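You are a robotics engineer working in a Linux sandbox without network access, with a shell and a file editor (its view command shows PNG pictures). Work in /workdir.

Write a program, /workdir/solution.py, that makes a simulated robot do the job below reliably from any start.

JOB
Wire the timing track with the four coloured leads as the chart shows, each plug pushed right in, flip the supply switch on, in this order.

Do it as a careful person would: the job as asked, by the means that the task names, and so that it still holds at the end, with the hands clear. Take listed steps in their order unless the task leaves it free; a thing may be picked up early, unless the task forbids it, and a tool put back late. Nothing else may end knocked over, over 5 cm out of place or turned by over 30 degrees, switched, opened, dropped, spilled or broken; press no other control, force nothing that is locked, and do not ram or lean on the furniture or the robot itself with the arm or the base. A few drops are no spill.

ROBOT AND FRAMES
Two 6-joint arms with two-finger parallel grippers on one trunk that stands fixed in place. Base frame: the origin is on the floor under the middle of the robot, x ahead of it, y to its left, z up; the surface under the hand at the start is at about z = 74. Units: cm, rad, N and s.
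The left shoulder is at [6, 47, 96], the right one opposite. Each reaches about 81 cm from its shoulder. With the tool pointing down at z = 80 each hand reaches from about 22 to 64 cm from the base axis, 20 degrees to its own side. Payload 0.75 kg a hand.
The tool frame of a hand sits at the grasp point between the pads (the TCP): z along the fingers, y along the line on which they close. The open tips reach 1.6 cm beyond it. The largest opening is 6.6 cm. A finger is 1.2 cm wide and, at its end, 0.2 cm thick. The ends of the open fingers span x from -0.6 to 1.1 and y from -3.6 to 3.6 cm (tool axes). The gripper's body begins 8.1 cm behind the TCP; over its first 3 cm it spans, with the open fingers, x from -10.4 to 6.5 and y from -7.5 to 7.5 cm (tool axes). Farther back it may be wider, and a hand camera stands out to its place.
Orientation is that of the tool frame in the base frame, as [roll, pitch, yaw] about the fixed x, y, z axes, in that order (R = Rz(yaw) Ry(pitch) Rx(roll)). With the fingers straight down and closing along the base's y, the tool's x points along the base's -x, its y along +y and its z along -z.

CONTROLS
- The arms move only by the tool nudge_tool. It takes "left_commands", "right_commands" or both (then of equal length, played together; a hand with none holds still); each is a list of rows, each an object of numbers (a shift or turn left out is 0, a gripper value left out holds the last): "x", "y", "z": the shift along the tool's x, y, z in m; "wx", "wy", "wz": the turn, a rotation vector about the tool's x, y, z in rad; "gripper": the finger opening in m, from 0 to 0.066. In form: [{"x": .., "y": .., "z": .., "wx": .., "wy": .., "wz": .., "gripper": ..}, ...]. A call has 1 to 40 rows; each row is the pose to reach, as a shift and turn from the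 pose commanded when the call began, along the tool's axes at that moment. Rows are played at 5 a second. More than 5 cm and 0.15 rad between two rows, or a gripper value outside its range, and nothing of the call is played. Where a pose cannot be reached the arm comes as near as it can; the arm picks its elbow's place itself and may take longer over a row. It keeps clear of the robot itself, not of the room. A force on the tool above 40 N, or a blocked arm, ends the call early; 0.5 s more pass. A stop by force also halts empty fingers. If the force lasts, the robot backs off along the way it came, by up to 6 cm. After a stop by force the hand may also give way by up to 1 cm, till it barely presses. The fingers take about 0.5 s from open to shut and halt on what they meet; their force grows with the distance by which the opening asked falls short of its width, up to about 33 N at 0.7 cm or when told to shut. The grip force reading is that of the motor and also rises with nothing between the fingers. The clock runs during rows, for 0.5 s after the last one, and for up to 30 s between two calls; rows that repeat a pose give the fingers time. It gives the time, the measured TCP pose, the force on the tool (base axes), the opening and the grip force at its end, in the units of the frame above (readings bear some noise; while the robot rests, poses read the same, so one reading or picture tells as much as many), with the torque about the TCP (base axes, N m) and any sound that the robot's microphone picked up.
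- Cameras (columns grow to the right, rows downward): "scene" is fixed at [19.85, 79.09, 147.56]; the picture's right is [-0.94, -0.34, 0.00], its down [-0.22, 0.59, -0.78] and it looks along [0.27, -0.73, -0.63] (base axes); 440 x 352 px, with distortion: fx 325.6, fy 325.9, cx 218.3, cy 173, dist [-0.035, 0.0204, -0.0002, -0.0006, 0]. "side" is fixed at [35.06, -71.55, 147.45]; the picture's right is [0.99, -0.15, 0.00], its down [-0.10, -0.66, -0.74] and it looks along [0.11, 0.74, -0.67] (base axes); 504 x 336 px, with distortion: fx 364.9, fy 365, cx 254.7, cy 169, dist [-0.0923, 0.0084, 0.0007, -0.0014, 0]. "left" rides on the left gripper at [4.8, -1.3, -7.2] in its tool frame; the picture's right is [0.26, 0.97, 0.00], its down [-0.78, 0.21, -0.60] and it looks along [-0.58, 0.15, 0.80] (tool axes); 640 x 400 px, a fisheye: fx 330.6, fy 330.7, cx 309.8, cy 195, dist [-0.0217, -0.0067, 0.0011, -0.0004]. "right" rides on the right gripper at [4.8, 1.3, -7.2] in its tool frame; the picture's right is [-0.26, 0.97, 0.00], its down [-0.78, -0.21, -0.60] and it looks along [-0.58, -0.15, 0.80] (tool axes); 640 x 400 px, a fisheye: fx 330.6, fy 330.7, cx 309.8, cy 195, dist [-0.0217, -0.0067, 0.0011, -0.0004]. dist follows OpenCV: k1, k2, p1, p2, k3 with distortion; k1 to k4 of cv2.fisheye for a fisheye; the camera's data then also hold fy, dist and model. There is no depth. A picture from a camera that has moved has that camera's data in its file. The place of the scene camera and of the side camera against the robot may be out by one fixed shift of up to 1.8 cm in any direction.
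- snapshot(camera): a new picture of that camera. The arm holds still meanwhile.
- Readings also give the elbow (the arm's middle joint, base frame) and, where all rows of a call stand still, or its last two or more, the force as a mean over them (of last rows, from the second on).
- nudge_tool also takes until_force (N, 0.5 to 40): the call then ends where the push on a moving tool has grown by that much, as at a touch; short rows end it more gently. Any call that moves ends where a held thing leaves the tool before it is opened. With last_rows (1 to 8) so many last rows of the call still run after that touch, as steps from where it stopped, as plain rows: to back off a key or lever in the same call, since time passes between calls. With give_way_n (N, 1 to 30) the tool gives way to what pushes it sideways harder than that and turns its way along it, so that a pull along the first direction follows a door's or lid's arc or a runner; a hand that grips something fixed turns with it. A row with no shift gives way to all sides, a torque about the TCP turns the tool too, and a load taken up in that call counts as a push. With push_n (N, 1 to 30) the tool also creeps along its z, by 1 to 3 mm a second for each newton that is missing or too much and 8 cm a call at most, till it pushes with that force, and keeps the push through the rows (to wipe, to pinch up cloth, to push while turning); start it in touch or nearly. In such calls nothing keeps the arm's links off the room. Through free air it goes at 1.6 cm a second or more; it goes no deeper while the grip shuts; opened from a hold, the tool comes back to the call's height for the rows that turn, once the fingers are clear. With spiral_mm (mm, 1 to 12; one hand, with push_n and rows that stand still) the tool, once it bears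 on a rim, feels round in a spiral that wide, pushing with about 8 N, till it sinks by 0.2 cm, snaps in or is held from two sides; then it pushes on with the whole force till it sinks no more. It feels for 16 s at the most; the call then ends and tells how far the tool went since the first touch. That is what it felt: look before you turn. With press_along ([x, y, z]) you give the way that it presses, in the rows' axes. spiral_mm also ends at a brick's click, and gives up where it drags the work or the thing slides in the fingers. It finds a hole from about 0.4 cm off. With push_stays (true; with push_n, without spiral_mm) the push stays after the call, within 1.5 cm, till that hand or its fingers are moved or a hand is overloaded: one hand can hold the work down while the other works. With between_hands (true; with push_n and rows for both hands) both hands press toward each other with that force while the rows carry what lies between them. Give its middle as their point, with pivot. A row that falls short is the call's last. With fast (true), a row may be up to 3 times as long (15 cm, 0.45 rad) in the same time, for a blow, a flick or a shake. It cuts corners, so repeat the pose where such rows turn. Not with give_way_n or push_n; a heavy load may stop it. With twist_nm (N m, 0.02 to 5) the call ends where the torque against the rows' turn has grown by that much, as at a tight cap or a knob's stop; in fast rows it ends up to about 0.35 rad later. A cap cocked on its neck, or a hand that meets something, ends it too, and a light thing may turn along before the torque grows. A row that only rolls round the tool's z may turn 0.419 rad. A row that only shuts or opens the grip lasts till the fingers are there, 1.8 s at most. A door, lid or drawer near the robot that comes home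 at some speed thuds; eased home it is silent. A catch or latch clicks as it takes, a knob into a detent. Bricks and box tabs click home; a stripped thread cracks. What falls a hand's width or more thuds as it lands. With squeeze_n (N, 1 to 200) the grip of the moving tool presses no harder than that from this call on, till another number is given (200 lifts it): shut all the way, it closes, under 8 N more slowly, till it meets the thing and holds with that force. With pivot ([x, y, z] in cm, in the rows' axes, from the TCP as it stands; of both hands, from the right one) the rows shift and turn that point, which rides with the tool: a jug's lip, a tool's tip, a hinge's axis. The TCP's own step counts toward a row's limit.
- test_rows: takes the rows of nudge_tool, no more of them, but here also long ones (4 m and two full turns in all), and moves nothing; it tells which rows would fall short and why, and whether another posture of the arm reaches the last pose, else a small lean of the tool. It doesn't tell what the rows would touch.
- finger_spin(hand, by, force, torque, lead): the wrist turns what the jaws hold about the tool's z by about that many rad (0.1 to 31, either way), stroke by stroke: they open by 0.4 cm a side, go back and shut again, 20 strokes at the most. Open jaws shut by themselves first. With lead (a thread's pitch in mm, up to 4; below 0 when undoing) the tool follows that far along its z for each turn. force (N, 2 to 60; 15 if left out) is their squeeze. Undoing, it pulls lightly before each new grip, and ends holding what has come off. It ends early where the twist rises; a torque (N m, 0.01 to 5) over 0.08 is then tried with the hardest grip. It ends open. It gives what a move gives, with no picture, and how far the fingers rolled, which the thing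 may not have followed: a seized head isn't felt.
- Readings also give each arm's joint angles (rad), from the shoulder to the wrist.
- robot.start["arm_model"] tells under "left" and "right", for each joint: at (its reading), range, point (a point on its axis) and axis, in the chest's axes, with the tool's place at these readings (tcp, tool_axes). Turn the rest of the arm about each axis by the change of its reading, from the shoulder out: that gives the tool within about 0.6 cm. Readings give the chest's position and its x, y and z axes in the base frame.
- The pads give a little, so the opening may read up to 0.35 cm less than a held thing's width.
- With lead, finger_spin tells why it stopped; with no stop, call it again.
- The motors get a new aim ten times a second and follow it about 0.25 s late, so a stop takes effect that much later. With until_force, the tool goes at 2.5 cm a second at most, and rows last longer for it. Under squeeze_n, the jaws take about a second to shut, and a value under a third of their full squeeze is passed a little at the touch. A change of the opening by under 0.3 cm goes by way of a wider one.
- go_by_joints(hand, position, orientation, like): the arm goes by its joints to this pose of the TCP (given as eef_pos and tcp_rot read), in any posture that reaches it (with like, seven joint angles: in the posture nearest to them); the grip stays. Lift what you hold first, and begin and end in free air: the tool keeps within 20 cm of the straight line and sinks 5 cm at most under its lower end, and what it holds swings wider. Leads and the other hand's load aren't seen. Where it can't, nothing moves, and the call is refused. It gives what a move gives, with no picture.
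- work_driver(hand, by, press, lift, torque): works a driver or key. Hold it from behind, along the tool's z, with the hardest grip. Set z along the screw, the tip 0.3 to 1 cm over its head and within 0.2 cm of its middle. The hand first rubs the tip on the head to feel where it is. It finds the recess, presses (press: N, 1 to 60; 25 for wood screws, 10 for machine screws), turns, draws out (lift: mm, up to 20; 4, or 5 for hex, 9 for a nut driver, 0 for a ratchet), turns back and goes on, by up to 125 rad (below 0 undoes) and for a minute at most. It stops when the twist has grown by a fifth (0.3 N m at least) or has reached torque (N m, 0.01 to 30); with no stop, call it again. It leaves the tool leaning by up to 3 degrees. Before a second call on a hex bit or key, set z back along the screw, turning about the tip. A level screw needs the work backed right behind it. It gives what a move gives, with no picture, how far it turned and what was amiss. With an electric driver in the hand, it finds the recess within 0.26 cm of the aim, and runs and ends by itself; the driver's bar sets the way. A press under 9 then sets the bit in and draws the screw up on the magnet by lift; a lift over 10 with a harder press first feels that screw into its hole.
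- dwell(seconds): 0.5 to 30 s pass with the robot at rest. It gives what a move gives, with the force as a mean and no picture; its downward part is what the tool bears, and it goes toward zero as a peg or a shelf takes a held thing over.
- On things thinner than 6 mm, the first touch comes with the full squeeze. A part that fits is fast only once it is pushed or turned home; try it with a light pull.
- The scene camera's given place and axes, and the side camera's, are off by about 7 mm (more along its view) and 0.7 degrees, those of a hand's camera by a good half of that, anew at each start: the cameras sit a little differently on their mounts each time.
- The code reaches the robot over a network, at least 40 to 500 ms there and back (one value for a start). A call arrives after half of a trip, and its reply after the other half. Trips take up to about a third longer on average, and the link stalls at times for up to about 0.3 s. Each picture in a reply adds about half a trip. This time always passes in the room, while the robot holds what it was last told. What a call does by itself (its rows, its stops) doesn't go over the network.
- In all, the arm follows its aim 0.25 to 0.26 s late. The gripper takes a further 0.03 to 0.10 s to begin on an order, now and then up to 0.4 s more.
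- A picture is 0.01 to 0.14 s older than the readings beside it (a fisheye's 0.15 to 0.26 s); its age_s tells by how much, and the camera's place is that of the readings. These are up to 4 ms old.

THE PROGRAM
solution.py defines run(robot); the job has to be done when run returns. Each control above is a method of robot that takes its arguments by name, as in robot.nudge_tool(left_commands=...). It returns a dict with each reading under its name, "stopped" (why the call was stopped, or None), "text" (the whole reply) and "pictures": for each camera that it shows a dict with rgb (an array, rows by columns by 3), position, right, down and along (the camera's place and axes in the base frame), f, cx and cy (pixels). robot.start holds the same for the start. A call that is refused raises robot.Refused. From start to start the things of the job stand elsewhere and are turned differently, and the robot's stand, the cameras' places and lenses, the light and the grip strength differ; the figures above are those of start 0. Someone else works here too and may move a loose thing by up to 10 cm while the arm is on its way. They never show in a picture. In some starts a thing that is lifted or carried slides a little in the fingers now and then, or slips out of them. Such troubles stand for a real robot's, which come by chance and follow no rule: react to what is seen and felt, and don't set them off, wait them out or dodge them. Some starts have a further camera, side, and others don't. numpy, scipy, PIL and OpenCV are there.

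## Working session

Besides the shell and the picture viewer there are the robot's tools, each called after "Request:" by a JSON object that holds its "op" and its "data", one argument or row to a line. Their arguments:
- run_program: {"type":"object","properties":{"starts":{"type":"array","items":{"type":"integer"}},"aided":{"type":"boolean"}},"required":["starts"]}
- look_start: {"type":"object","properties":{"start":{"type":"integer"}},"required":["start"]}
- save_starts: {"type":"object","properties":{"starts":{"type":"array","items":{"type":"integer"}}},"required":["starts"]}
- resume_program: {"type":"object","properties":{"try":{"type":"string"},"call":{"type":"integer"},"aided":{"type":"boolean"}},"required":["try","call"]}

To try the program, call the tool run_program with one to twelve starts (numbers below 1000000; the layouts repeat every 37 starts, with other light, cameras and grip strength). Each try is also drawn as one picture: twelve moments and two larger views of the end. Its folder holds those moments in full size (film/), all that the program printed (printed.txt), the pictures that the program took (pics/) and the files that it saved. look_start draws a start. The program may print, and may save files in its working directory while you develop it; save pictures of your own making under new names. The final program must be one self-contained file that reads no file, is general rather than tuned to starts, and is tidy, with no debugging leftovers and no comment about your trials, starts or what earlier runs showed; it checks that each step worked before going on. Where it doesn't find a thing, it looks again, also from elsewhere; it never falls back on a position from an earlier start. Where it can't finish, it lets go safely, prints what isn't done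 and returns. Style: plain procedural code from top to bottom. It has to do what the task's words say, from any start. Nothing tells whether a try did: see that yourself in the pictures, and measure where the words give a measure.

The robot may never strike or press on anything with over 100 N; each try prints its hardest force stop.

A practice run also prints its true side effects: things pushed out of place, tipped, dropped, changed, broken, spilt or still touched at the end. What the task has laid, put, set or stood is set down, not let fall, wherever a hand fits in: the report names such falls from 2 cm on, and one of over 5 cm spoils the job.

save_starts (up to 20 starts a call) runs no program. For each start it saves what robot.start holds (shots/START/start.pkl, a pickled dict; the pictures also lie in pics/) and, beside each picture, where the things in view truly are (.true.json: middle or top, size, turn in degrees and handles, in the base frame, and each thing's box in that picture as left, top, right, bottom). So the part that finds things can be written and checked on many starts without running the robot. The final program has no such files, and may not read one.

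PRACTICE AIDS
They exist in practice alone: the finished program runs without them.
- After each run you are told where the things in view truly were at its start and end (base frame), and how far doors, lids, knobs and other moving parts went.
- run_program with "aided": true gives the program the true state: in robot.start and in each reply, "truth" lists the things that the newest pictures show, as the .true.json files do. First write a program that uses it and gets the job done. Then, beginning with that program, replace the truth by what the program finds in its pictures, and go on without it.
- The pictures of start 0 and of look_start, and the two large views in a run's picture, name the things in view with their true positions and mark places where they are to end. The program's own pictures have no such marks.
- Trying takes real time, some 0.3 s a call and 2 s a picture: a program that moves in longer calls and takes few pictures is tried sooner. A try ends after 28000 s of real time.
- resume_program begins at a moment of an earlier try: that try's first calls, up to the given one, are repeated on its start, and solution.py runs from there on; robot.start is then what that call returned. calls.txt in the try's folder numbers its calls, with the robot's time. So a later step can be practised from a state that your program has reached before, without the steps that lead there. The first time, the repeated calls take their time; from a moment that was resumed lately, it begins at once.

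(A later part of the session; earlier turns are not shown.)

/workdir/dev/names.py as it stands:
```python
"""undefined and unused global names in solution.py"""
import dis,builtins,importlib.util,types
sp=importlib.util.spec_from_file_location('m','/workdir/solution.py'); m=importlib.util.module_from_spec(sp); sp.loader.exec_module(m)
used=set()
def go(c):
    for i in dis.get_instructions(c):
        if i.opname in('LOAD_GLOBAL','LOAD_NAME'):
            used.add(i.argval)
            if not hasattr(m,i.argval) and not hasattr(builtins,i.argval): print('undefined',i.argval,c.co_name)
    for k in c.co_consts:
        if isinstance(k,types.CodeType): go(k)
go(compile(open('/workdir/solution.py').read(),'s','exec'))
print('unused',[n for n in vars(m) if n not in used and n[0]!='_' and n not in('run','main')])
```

```bash
cd /workdir; tail -3 /tmp/t40.log | cut -c1-150; python3 - <<'E'
import numpy as np
R=[l.split() for l in open('/tmp/gaps.txt')]; A=np.array([[float(x) for x in r[3:]] for r in R]); np.set_printoptions(precision=3,suppress=True)
for name,sel in (('black',np.array(['DC' in r[2] for r in R])),('others',np.array(['DC' not in r[2] for r in R]))):
    B=A[sel]; print(name,len(B),'none',np.isnan(B[:,:2]).sum(0),'>0.07',(B[:,:2]>.07).sum(0)); print(np.nanpercentile(B[:,:2],[1,10,50,90,99],axis=0).T)
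for r,a in zip(R,A):
    if np.isnan(a[0])!=np.isnan(a[1]) or abs(a[0]-a[1])>.09 or '325' in r[0] and r[2]=='DC_OUT': print(r[0][-3:],*r[1:3],a.round(2))
E
```

```text
black 97 none [13 12] >0.07 [3 4]
[[-0.199 -0.155 -0.044  0.024  0.131]
 [-0.188 -0.155 -0.045  0.02   0.138]]
others 250 none [0 0] >0.07 [5 4]
[[-0.096 -0.066 -0.031  0.029  0.076]
 [-0.105 -0.069 -0.034  0.029  0.076]]
325 78 DC_OUT [-0.13 -0.13  0.96  0.99]
325 290 DC_IN [-0.19 -0.03  0.86  0.95]
325 492 DC_OUT [0.15 0.19 0.94 0.98]
306 213 DC_OUT [-0.03 -0.15  0.93  0.98]
306 351 DC_IN [  nan -0.04  0.85  0.99]
306 353 DC_IN [-0.01 -0.12  0.85  0.99]
326 190 DC_OUT [ 0.03 -0.17  0.85  0.98]
764 482 DC_IN [-0.2  -0.11  0.85  0.98]
764 489 1 [ 0.02 -0.11  0.91  0.93]
767 255 DC_OUT [ 0.05 -0.05  0.94  0.98]
784 438 DC_OUT [-0.01 -0.15  0.89  0.97]
787 208 DC_OUT [-0.02 -0.16  0.9   0.98]
```

View /workdir/view/a.png

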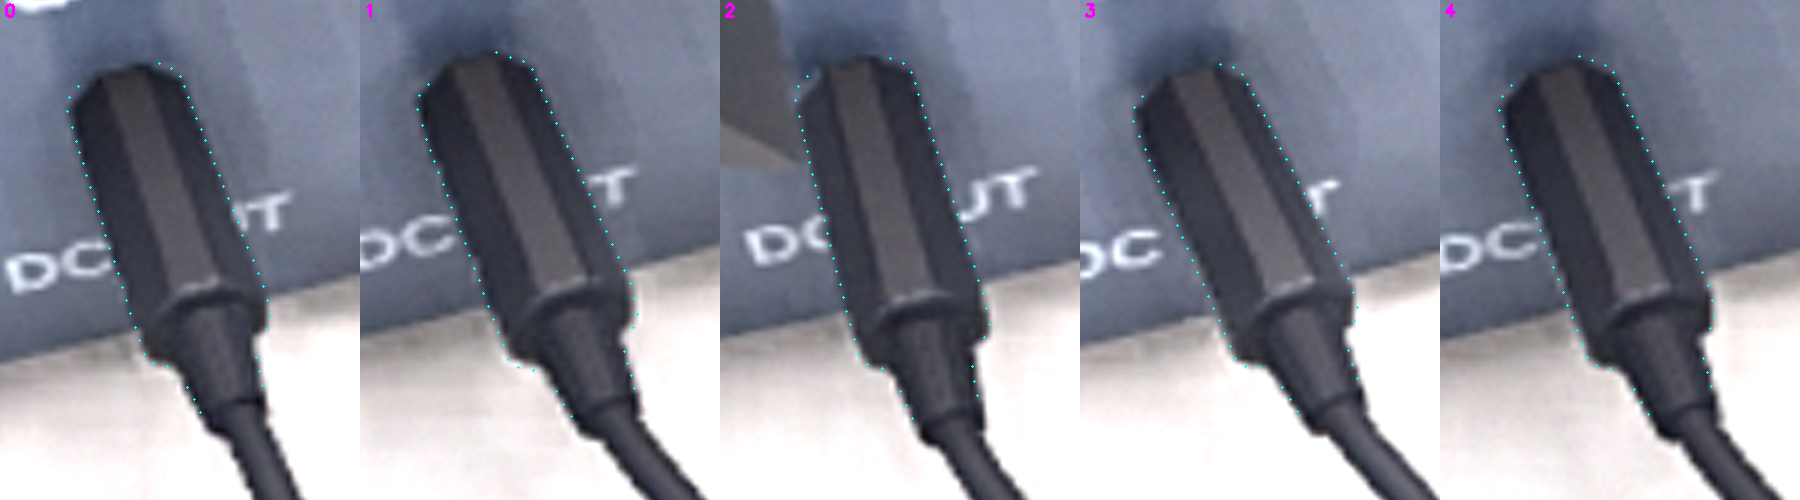

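```bash
cd /workdir; ls; cat dev/build.sh; wc -l src/*.py; grep -n "def gap_at" -A45 src/f_work.py
```

```text
dev
pics
runs
shots
solution.py
src
start0
view
#!/bin/bash
# build.sh [extra tails]: solution.py = program + dev tail + extras ; build.sh final: the clean program
cd /workdir; cat src/*.py dev/tail.py > dev/lib.py
if [ "$1" = final ]; then cat src/*.py | grep -v '#D$' > solution.py; cp dev/lib.py dev/hist/$(date +%s).py; exit; fi
cat dev/lib.py > solution.py
for f in "$@"; do cat dev/$f >> solution.py; done
mkdir -p dev/hist; cp solution.py dev/hist/$(date +%s).py
  199 src/a_model.py
  314 src/b_arm.py
  319 src/c_see.py
  153 src/d_plugs.py
  169 src/e_look.py
   66 src/e_read.py
  341 src/f_work.py
  226 src/g_plan.py
   50 src/h_switch.py
 1837 total
298:def gap_at(view, socket, colour):
299-    """How far the plug, which its lead may bend aside, stands out of its socket; None if none is seen there."""
300-    poses = [rigid(socket_place(socket), [0, 0, skew]) for skew in (0, 0.06, -0.06, 0.12, -0.12, 0.18, -0.18)]
301-    pose, match = max((fit_plug(view, colour, pose, IN_SOCKET) for pose in poses), key=lambda fit: fit[1])
302-    body = shadow(view, [carry(pose, plug_solids(colour)[0])]) & ~view.hidden
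303-    say('gap', socket, socket_place(socket)[0] - pose[0, 3], match, view.colours[colour][body].mean())  #D
304-    if match > 0.55 and view.colours[colour][body].sum() > 0.6 * body.sum():
305-        return socket_place(socket)[0] - pose[0, 3]
306-    return None
307-
308-
309-def push_again(cell, hand, socket, tilt, roll, gap):
310-    """Grips a plug that stands out of its socket, and pushes it home."""
311-    tool, pose = socket_pose(socket, tilt, roll, gap), rigid(socket_place(socket) - [gap, 0, 0])
312-    move(cell, hand, tool @ rigid([0, 0, -3]), tool, stride=1.0, opening=NARROW, free=False)
313-    take_hold(cell, hand, colour_for(cell, socket), pose, Grip(tilt), PLUG_WIDTHS)
314-    press(cell, hand, [1, 0.45, 0.3], 8, push_n=10)
315-    realign(cell, hand)
316-    let_go(cell, hand)
317-
318-
319-def check_socket(cell, socket):
320-    """Looks whether a socket's plug is right in, and pushes it again if it seems to stand out at all."""
321-    ways = approaches(cell, socket)
322-    if not ways:
323-        raise GiveUp(f"no hand reaches {socket}")
324-    (hand, tilt, roll), empty, allowed = ways[0], cell.popped, 0.07
325-    make_room(cell, hand)
326-    for aside in (0, 2, -1, 0):
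327-        above = nudged(socket_pose(socket, tilt, roll, 1.0) @ rigid([0, 0, -6]), [0, hand.side * aside, 0])
328-        travel(cell, hand, above, 4.0)
329-        view = look(cell, hand)
330-        empty |= any(mark.socket == socket for mark in locate(cell, hand, view))
331-        gap = gap_at(view, socket, colour_for(cell, socket))
332-        if gap is not None and -0.27 < gap < allowed:
333-            cell.seated[socket] = colour_for(cell, socket)
334-            return
335-        if gap is not None and gap > 0:
336-            push_again(cell, hand, socket, tilt, roll, gap)
337-            empty, allowed = empty or gap > 0.4, min(allowed + 0.08, 0.27)
338-    if empty:
339-        cell.seated.pop(socket, None)
340-
341-
```

```bash
cd /workdir; dev/build.sh; python3 dev/names.py; awk 'length>120 && !/#D$/' src/*.py; dev/build.sh final; grep -n "say(\|#D\|DEV\|truth\|open(\|imwrite\|pickle" solution.py | head; cd dev; python3 dry.py 2>&1 | tail -5; cd ..; diff solution.py dev/final_v047.py; wc -l solution.py
```

```text
unused []
Stopped, as the boxes aren't to be seen. Not done: plug a lead into START, plug a lead into SPLIT, plug a lead into 1, plug a lead into 2, plug a lead into 3, plug a lead into DC IN, plug a lead into DC OUT, plug a lead into FINISH, switch the supply on.
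1497,1499c1497,1498
<     """How far the plug, which its lead may bend aside, stands out of its socket; None if none is seen there."""
<     poses = [rigid(socket_place(socket), [0, 0, skew]) for skew in (0, 0.06, -0.06, 0.12, -0.12, 0.18, -0.18)]
<     pose, match = max((fit_plug(view, colour, pose, IN_SOCKET) for pose in poses), key=lambda fit: fit[1])
---
>     """How far the plug stands out of its socket in this view; None if none is seen there."""
>     pose, match = fit_plug(view, colour, rigid(socket_place(socket)), IN_SOCKET)
1810 solution.py
```

Request:
{"op": "run_program", "data": {
  "starts": [806,840,843,836,841,842]
}}

```text
start 806: the program ran to its end; ended at 741 s after 470 calls; force stops 0; side effects: none; picture: runs/049_start806/film.png
truly, at the start (base frame, cm): yellow lead middle [21.2, 7.4, 74.2]; yellow plug middle [20.6, 32.6, 74.6], turned 1.0 degrees; yellow plug middle [21.9, -17.9, 74.6], turned 1.0 degrees; black lead middle [40.3, -4.1, 74.2]; black plug middle [43.9, 20.6, 74.6], turned -7.0 degrees; black plug middle [37.6, -29.0, 74.6], turned -8.0 degrees; red lead middle [45.3, 8.0, 74.2]; red plug middle [43.3, 33.1, 74.6], turned 4.0 degrees; red plug middle [47.0, -17.2, 74.6], turned 4.0 degrees; green lead middle [40.8, -0.5, 74.3]; green plug middle [38.2, 24.2, 74.6], turned 2.0 degrees; green plug middle [43.2, -25.3, 74.6], turned -2.0 degrees; supply switch middle [54.1, -13.0, 81.5], turned to -12.0 degrees (shut -12.0, open 12.0)
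truly, at the end (base frame, cm): yellow lead middle [36.9, 16.9, 75.8]; yellow plug middle [50.2, 26.5, 78.0], turned -90.0 degrees; yellow plug middle [48.7, 5.6, 78.0], turned 90.0 degrees; black lead middle [36.3, -9.1, 75.9]; black plug middle [48.5, 0.7, 78.0], turned -88.0 degrees; black plug middle [48.5, -13.0, 78.0], turned 89.0 degrees; red lead middle [41.1, -9.0, 75.7]; red plug middle [48.7, 10.4, 78.0], turned -90.0 degrees; red plug middle [50.2, -27.5, 78.0], turned 90.0 degrees; green lead middle [37.1, 26.8, 75.7]; green plug middle [50.1, 38.0, 78.0], turned -90.0 degrees; green plug middle [48.7, 15.2, 78.0], turned 90.0 degrees; supply switch middle [53.9, -13.0, 81.5], turned to 12.0 degrees (shut -12.0, open 12.0); playmat middle [53.5, -43.3, 76.0], its own corners [[46.8, -34.4, 74.5], [45.1, -51.7, 74.5], [57.9, -49.3, 74.5], [58.8, -34.4, 74.5]], 27% lying open; mat tray middle [53.5, -43.5, 75.7], turned -90.0 degrees
truly, parts that move: supply switch turns from -12 (shut) to 12 (open) degrees: -12 at the start, -12 to 12 on the way, 12 at the end

start 840: the program ran to its end; ended at 828 s after 429 calls; force stops 0; side effects: none; picture: runs/049_start840/film.png
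truly, at the start (base frame, cm): yellow lead middle [30.2, 10.1, 74.2]; yellow plug middle [30.3, 35.3, 74.6], turned 0.0 degrees; yellow plug middle [30.1, -15.2, 74.6], turned 0.0 degrees; black lead middle [41.8, 1.0, 74.2]; black plug middle [41.9, 26.1, 74.6], turned 0.0 degrees; black plug middle [41.6, -24.0, 74.6], turned 0.0 degrees; red lead middle [47.9, 4.4, 74.2]; red plug middle [49.3, 27.6, 74.6], turned -33.0 degrees; red plug middle [48.5, -19.6, 74.6], turned -15.0 degrees; green lead middle [52.5, 20.5, 74.3]; green plug middle [55.7, 45.3, 74.6], turned -10.0 degrees; green plug middle [46.3, -3.4, 74.6], turned -20.0 degrees; supply switch middle [59.1, -8.0, 81.5], turned to -12.0 degrees (shut -12.0, open 12.0)
truly, at the end (base frame, cm): yellow lead middle [41.9, 21.8, 75.8]; yellow plug middle [55.2, 31.5, 78.0], turned -90.0 degrees; yellow plug middle [53.6, 10.6, 78.0], turned 88.0 degrees; black lead middle [40.7, -1.9, 76.1]; black plug middle [53.5, 5.8, 77.9], turned 90.0 degrees; black plug middle [53.5, -8.1, 78.0], turned -87.0 degrees; red lead middle [46.1, -4.0, 75.7]; red plug middle [53.7, 15.4, 78.0], turned -90.0 degrees; red plug middle [55.2, -22.5, 78.0], turned 90.0 degrees; green lead middle [42.2, 31.8, 75.8]; green plug middle [55.2, 43.0, 78.0], turned -89.0 degrees; green plug middle [53.7, 20.2, 78.0], turned 89.0 degrees; supply switch middle [58.9, -8.0, 81.5], turned to 12.0 degrees (shut -12.0, open 12.0); playmat middle [58.5, -38.3, 76.0], its own corners [[51.8, -29.4, 74.5], [50.1, -46.7, 74.5], [62.9, -44.3, 74.5], [63.8, -29.4, 74.5]], 27% lying open; mat tray middle [58.5, -38.5, 75.7], turned -90.0 degrees
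truly, parts that move: supply switch turns from -12 (shut) to 12 (open) degrees: -12 at the start, -12 to 12 on the way, 12 at the end

start 843: the program ran to its end; ended at 734 s after 531 calls; force stops 0; side effects: none; picture: runs/049_start843/film.png
truly, at the start (base frame, cm): yellow lead middle [21.2, 7.4, 74.2]; yellow plug middle [20.6, 32.6, 74.6], turned 1.0 degrees; yellow plug middle [21.9, -17.9, 74.6], turned 1.0 degrees; black lead middle [40.3, -4.1, 74.2]; black plug middle [43.9, 20.6, 74.6], turned -7.0 degrees; black plug middle [37.6, -29.0, 74.6], turned -8.0 degrees; red lead middle [45.3, 8.0, 74.2]; red plug middle [43.3, 33.1, 74.6], turned 4.0 degrees; red plug middle [47.0, -17.2, 74.6], turned 4.0 degrees; green lead middle [40.8, -0.5, 74.3]; green plug middle [38.2, 24.2, 74.6], turned 2.0 degrees; green plug middle [43.2, -25.3, 74.6], turned -2.0 degrees; supply switch middle [54.1, -13.0, 81.5], turned to -12.0 degrees (shut -12.0, open 12.0); playmat middle [53.5, -43.3, 76.0], its own corners [[46.8, -34.4, 74.5], [45.1, -51.7, 74.5], [57.9, -49.3, 74.5], [58.8, -34.4, 74.5]], 27% lying open
truly, at the end (base frame, cm): yellow lead middle [36.9, 16.8, 75.8]; yellow plug middle [50.2, 26.5, 78.0], turned -90.0 degrees; yellow plug middle [48.7, 5.6, 78.0], turned 89.0 degrees; black lead middle [35.7, -6.4, 76.0]; black plug middle [48.5, 0.8, 78.1], turned -94.0 degrees; black plug middle [48.5, -13.0, 78.0], turned 91.0 degrees; red lead middle [41.2, -8.9, 75.6]; red plug middle [48.7, 10.4, 78.0], turned -85.0 degrees; red plug middle [50.2, -27.5, 78.0], turned 90.0 degrees; green lead middle [37.1, 26.7, 75.7]; green plug middle [50.2, 38.0, 78.0], turned -89.0 degrees; green plug middle [48.7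, 15.2, 78.0], turned 90.0 degrees; supply switch middle [53.9, -13.0, 81.5], turned to 12.0 degrees (shut -12.0, open 12.0); playmat middle [53.5, -43.3, 76.0], its own corners [[46.8, -34.4, 74.5], [45.1, -51.7, 74.5], [57.9, -49.3, 74.5], [58.8, -34.4, 74.5]], 27% lying open; mat tray middle [53.5, -43.5, 75.7], turned -90.0 degrees
truly, parts that move: supply switch turns from -12 (shut) to 12 (open) degrees: -12 at the start, -12 to 12 on the way, 12 at the end

start 836: the program ran to its end; ended at 897 s after 565 calls; force stops 0; side effects: none; picture: runs/049_start836/film.png
truly, at the start (base frame, cm): yellow lead middle [22.4, -1.9, 74.3]; yellow plug middle [21.9, 23.3, 74.6], turned 1.0 degrees; yellow plug middle [23.2, -27.1, 74.6], turned 2.0 degrees; black lead middle [26.6, -9.7, 74.2]; black plug middle [32.0, 14.8, 74.6], turned -12.0 degrees; black plug middle [21.2, -34.1, 74.6], turned -12.0 degrees; red lead middle [34.5, 3.7, 74.3]; red plug middle [35.9, 28.9, 74.6], turned -3.0 degrees; red plug middle [33.2, -21.5, 74.6], turned -3.0 degrees; green lead middle [35.1, -8.3, 74.2]; green plug middle [39.8, 16.5, 74.6], turned -11.0 degrees; green plug middle [30.4, -33.1, 74.6], turned -11.0 degrees; supply switch middle [54.1, -18.0, 81.5], turned to -12.0 degrees (shut -12.0, open 12.0)
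truly, at the end (base frame, cm): yellow lead middle [37.0, 11.8, 75.8]; yellow plug middle [50.2, 21.5, 78.0], turned -89.0 degrees; yellow plug middle [48.7, 0.6, 78.0], turned 90.0 degrees; black lead middle [38.0, -15.9, 75.7]; black plug middle [48.5, -4.2, 78.0], turned -92.0 degrees; black plug middle [48.5, -18.0, 78.0], turned 88.0 degrees; red lead middle [41.3, -14.0, 75.5]; red plug middle [48.7, 5.4, 78.0], turned 89.0 degrees; red plug middle [50.2, -32.5, 78.0], turned 91.0 degrees; green lead middle [37.2, 21.1, 75.7]; green plug middle [50.2, 33.0, 78.0], turned -89.0 degrees; green plug middle [48.7, 10.2, 78.0], turned 90.0 degrees; supply switch middle [53.9, -18.0, 81.5], turned to 12.0 degrees (shut -12.0, open 12.0); playmat middle [53.5, -48.3, 76.0], its own corners [[46.8, -39.4, 74.5], [45.1, -56.7, 74.5], [57.9, -54.3, 74.5], [58.8, -39.4, 74.5]], 27% lying open; mat tray middle [53.5, -48.5, 75.7], turned -90.0 degrees
truly, parts that move: supply switch turns from -12 (shut) to 12 (open) degrees: -12 at the start, -12 to 12 on the way, 12 at the end

start 841: the program ran to its end; ended at 787 s after 441 calls; force stops 0; side effects: none; picture: runs/049_start841/film.png
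truly, at the start (base frame, cm): yellow lead middle [23.1, 11.1, 74.2]; yellow plug middle [23.9, 36.3, 74.6], turned -2.0 degrees; yellow plug middle [22.3, -14.1, 74.6], turned -2.0 degrees; black lead middle [37.9, 13.1, 74.2]; black plug middle [32.3, 37.0, 74.6], turned 7.0 degrees; black plug middle [41.3, -10.9, 74.6], turned -3.0 degrees; red lead middle [39.5, -6.0, 74.3]; red plug middle [44.4, 18.6, 74.6], turned -29.0 degrees; red plug middle [39.8, -31.3, 74.6], turned 3.0 degrees; green lead middle [47.8, 4.2, 74.2]; green plug middle [49.9, 29.4, 74.6], turned -5.0 degrees; green plug middle [45.9, -20.9, 74.6], turned -5.0 degrees; supply switch middle [54.1, -13.0, 81.5], turned to -12.0 degrees (shut -12.0, open 12.0)
truly, at the end (base frame, cm): yellow lead middle [38.1, 17.7, 75.7]; yellow plug middle [50.2, 26.5, 78.0], turned -90.0 degrees; yellow plug middle [48.7, 5.6, 78.0], turned 91.0 degrees; black lead middle [38.6, -0.3, 75.4]; black plug middle [48.5, 0.9, 78.0], turned -93.0 degrees; black plug middle [48.5, -13.0, 78.0], turned 89.0 degrees; red lead middle [41.1, -9.0, 75.9]; red plug middle [48.7, 10.4, 78.0], turned -89.0 degrees; red plug middle [50.2, -27.5, 78.0], turned 90.0 degrees; green lead middle [39.9, 21.6, 76.3]; green plug middle [50.2, 38.0, 78.0], turned -88.0 degrees; green plug middle [48.7, 15.2, 78.0], turned 92.0 degrees; supply switch middle [53.9, -13.0, 81.5], turned to 12.0 degrees (shut -12.0, open 12.0); playmat middle [53.5, -43.3, 76.0], its own corners [[46.8, -34.4, 74.5], [45.1, -51.7, 74.5], [57.9, -49.3, 74.5], [58.8, -34.4, 74.5]], 27% lying open; mat tray middle [53.5, -43.5, 75.7], turned -90.0 degrees
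truly, parts that move: supply switch turns from -12 (shut) to 12 (open) degrees: -12 at the start, -12 to 12 on the way, 12 at the end

start 842: the program ran to its end; ended at 794 s after 428 calls; force stops 0; side effects: none; picture: runs/049_start842/film.png
truly, at the start (base frame, cm): yellow lead middle [32.3, -6.3, 74.2]; yellow plug middle [26.1, 18.2, 74.6], turned 14.0 degrees; yellow plug middle [38.4, -30.8, 74.6], turned 14.0 degrees; black lead middle [38.8, 14.8, 74.3]; black plug middle [36.8, 39.7, 74.6], turned 5.0 degrees; black plug middle [40.9, -10.2, 74.6], turned 4.0 degrees; red lead middle [30.9, -3.8, 74.3]; red plug middle [35.6, 21.1, 74.6], turned -10.0 degrees; red plug middle [26.0, -28.6, 74.6], turned -9.0 degrees; green lead middle [42.6, 5.1, 74.2]; green plug middle [45.8, 30.1, 74.6], turned -7.0 degrees; green plug middle [39.5, -20.0, 74.6], turned -7.0 degrees; supply switch middle [54.1, -13.0, 81.5], turned to -12.0 degrees (shut -12.0, open 12.0)
truly, at the end (base frame, cm): yellow lead middle [37.9, 14.0, 75.7]; yellow plug middle [50.2, 26.5, 78.0], turned -89.0 degrees; yellow plug middle [48.7, 5.6, 78.0], turned 90.0 degrees; black lead middle [36.2, -3.6, 75.7]; black plug middle [48.5, 0.9, 78.0], turned -92.0 degrees; black plug middle [48.5, -13.0, 78.0], turned 91.0 degrees; red lead middle [40.8, -8.7, 76.5]; red plug middle [48.7, 10.4, 78.0], turned -91.0 degrees; red plug middle [50.2, -27.5, 78.0], turned 91.0 degrees; green lead middle [37.9, 27.0, 75.7]; green plug middle [50.2, 38.0, 78.0], turned -90.0 degrees; green plug middle [48.7, 15.2, 78.0], turned 90.0 degrees; supply switch middle [53.9, -13.0, 81.5], turned to 12.0 degrees (shut -12.0, open 12.0); playmat middle [53.5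, -43.3, 76.0], its own corners [[46.8, -34.4, 74.5], [45.1, -51.7, 74.5], [57.9, -49.3, 74.5], [58.8, -34.4, 74.5]], 27% lying open; mat tray middle [53.5, -43.5, 75.7], turned -90.0 degrees
truly, parts that move: supply switch turns from -12 (shut) to 12 (open) degrees: -12 at the start, -12 to 12 on the way, 12 at the end
```

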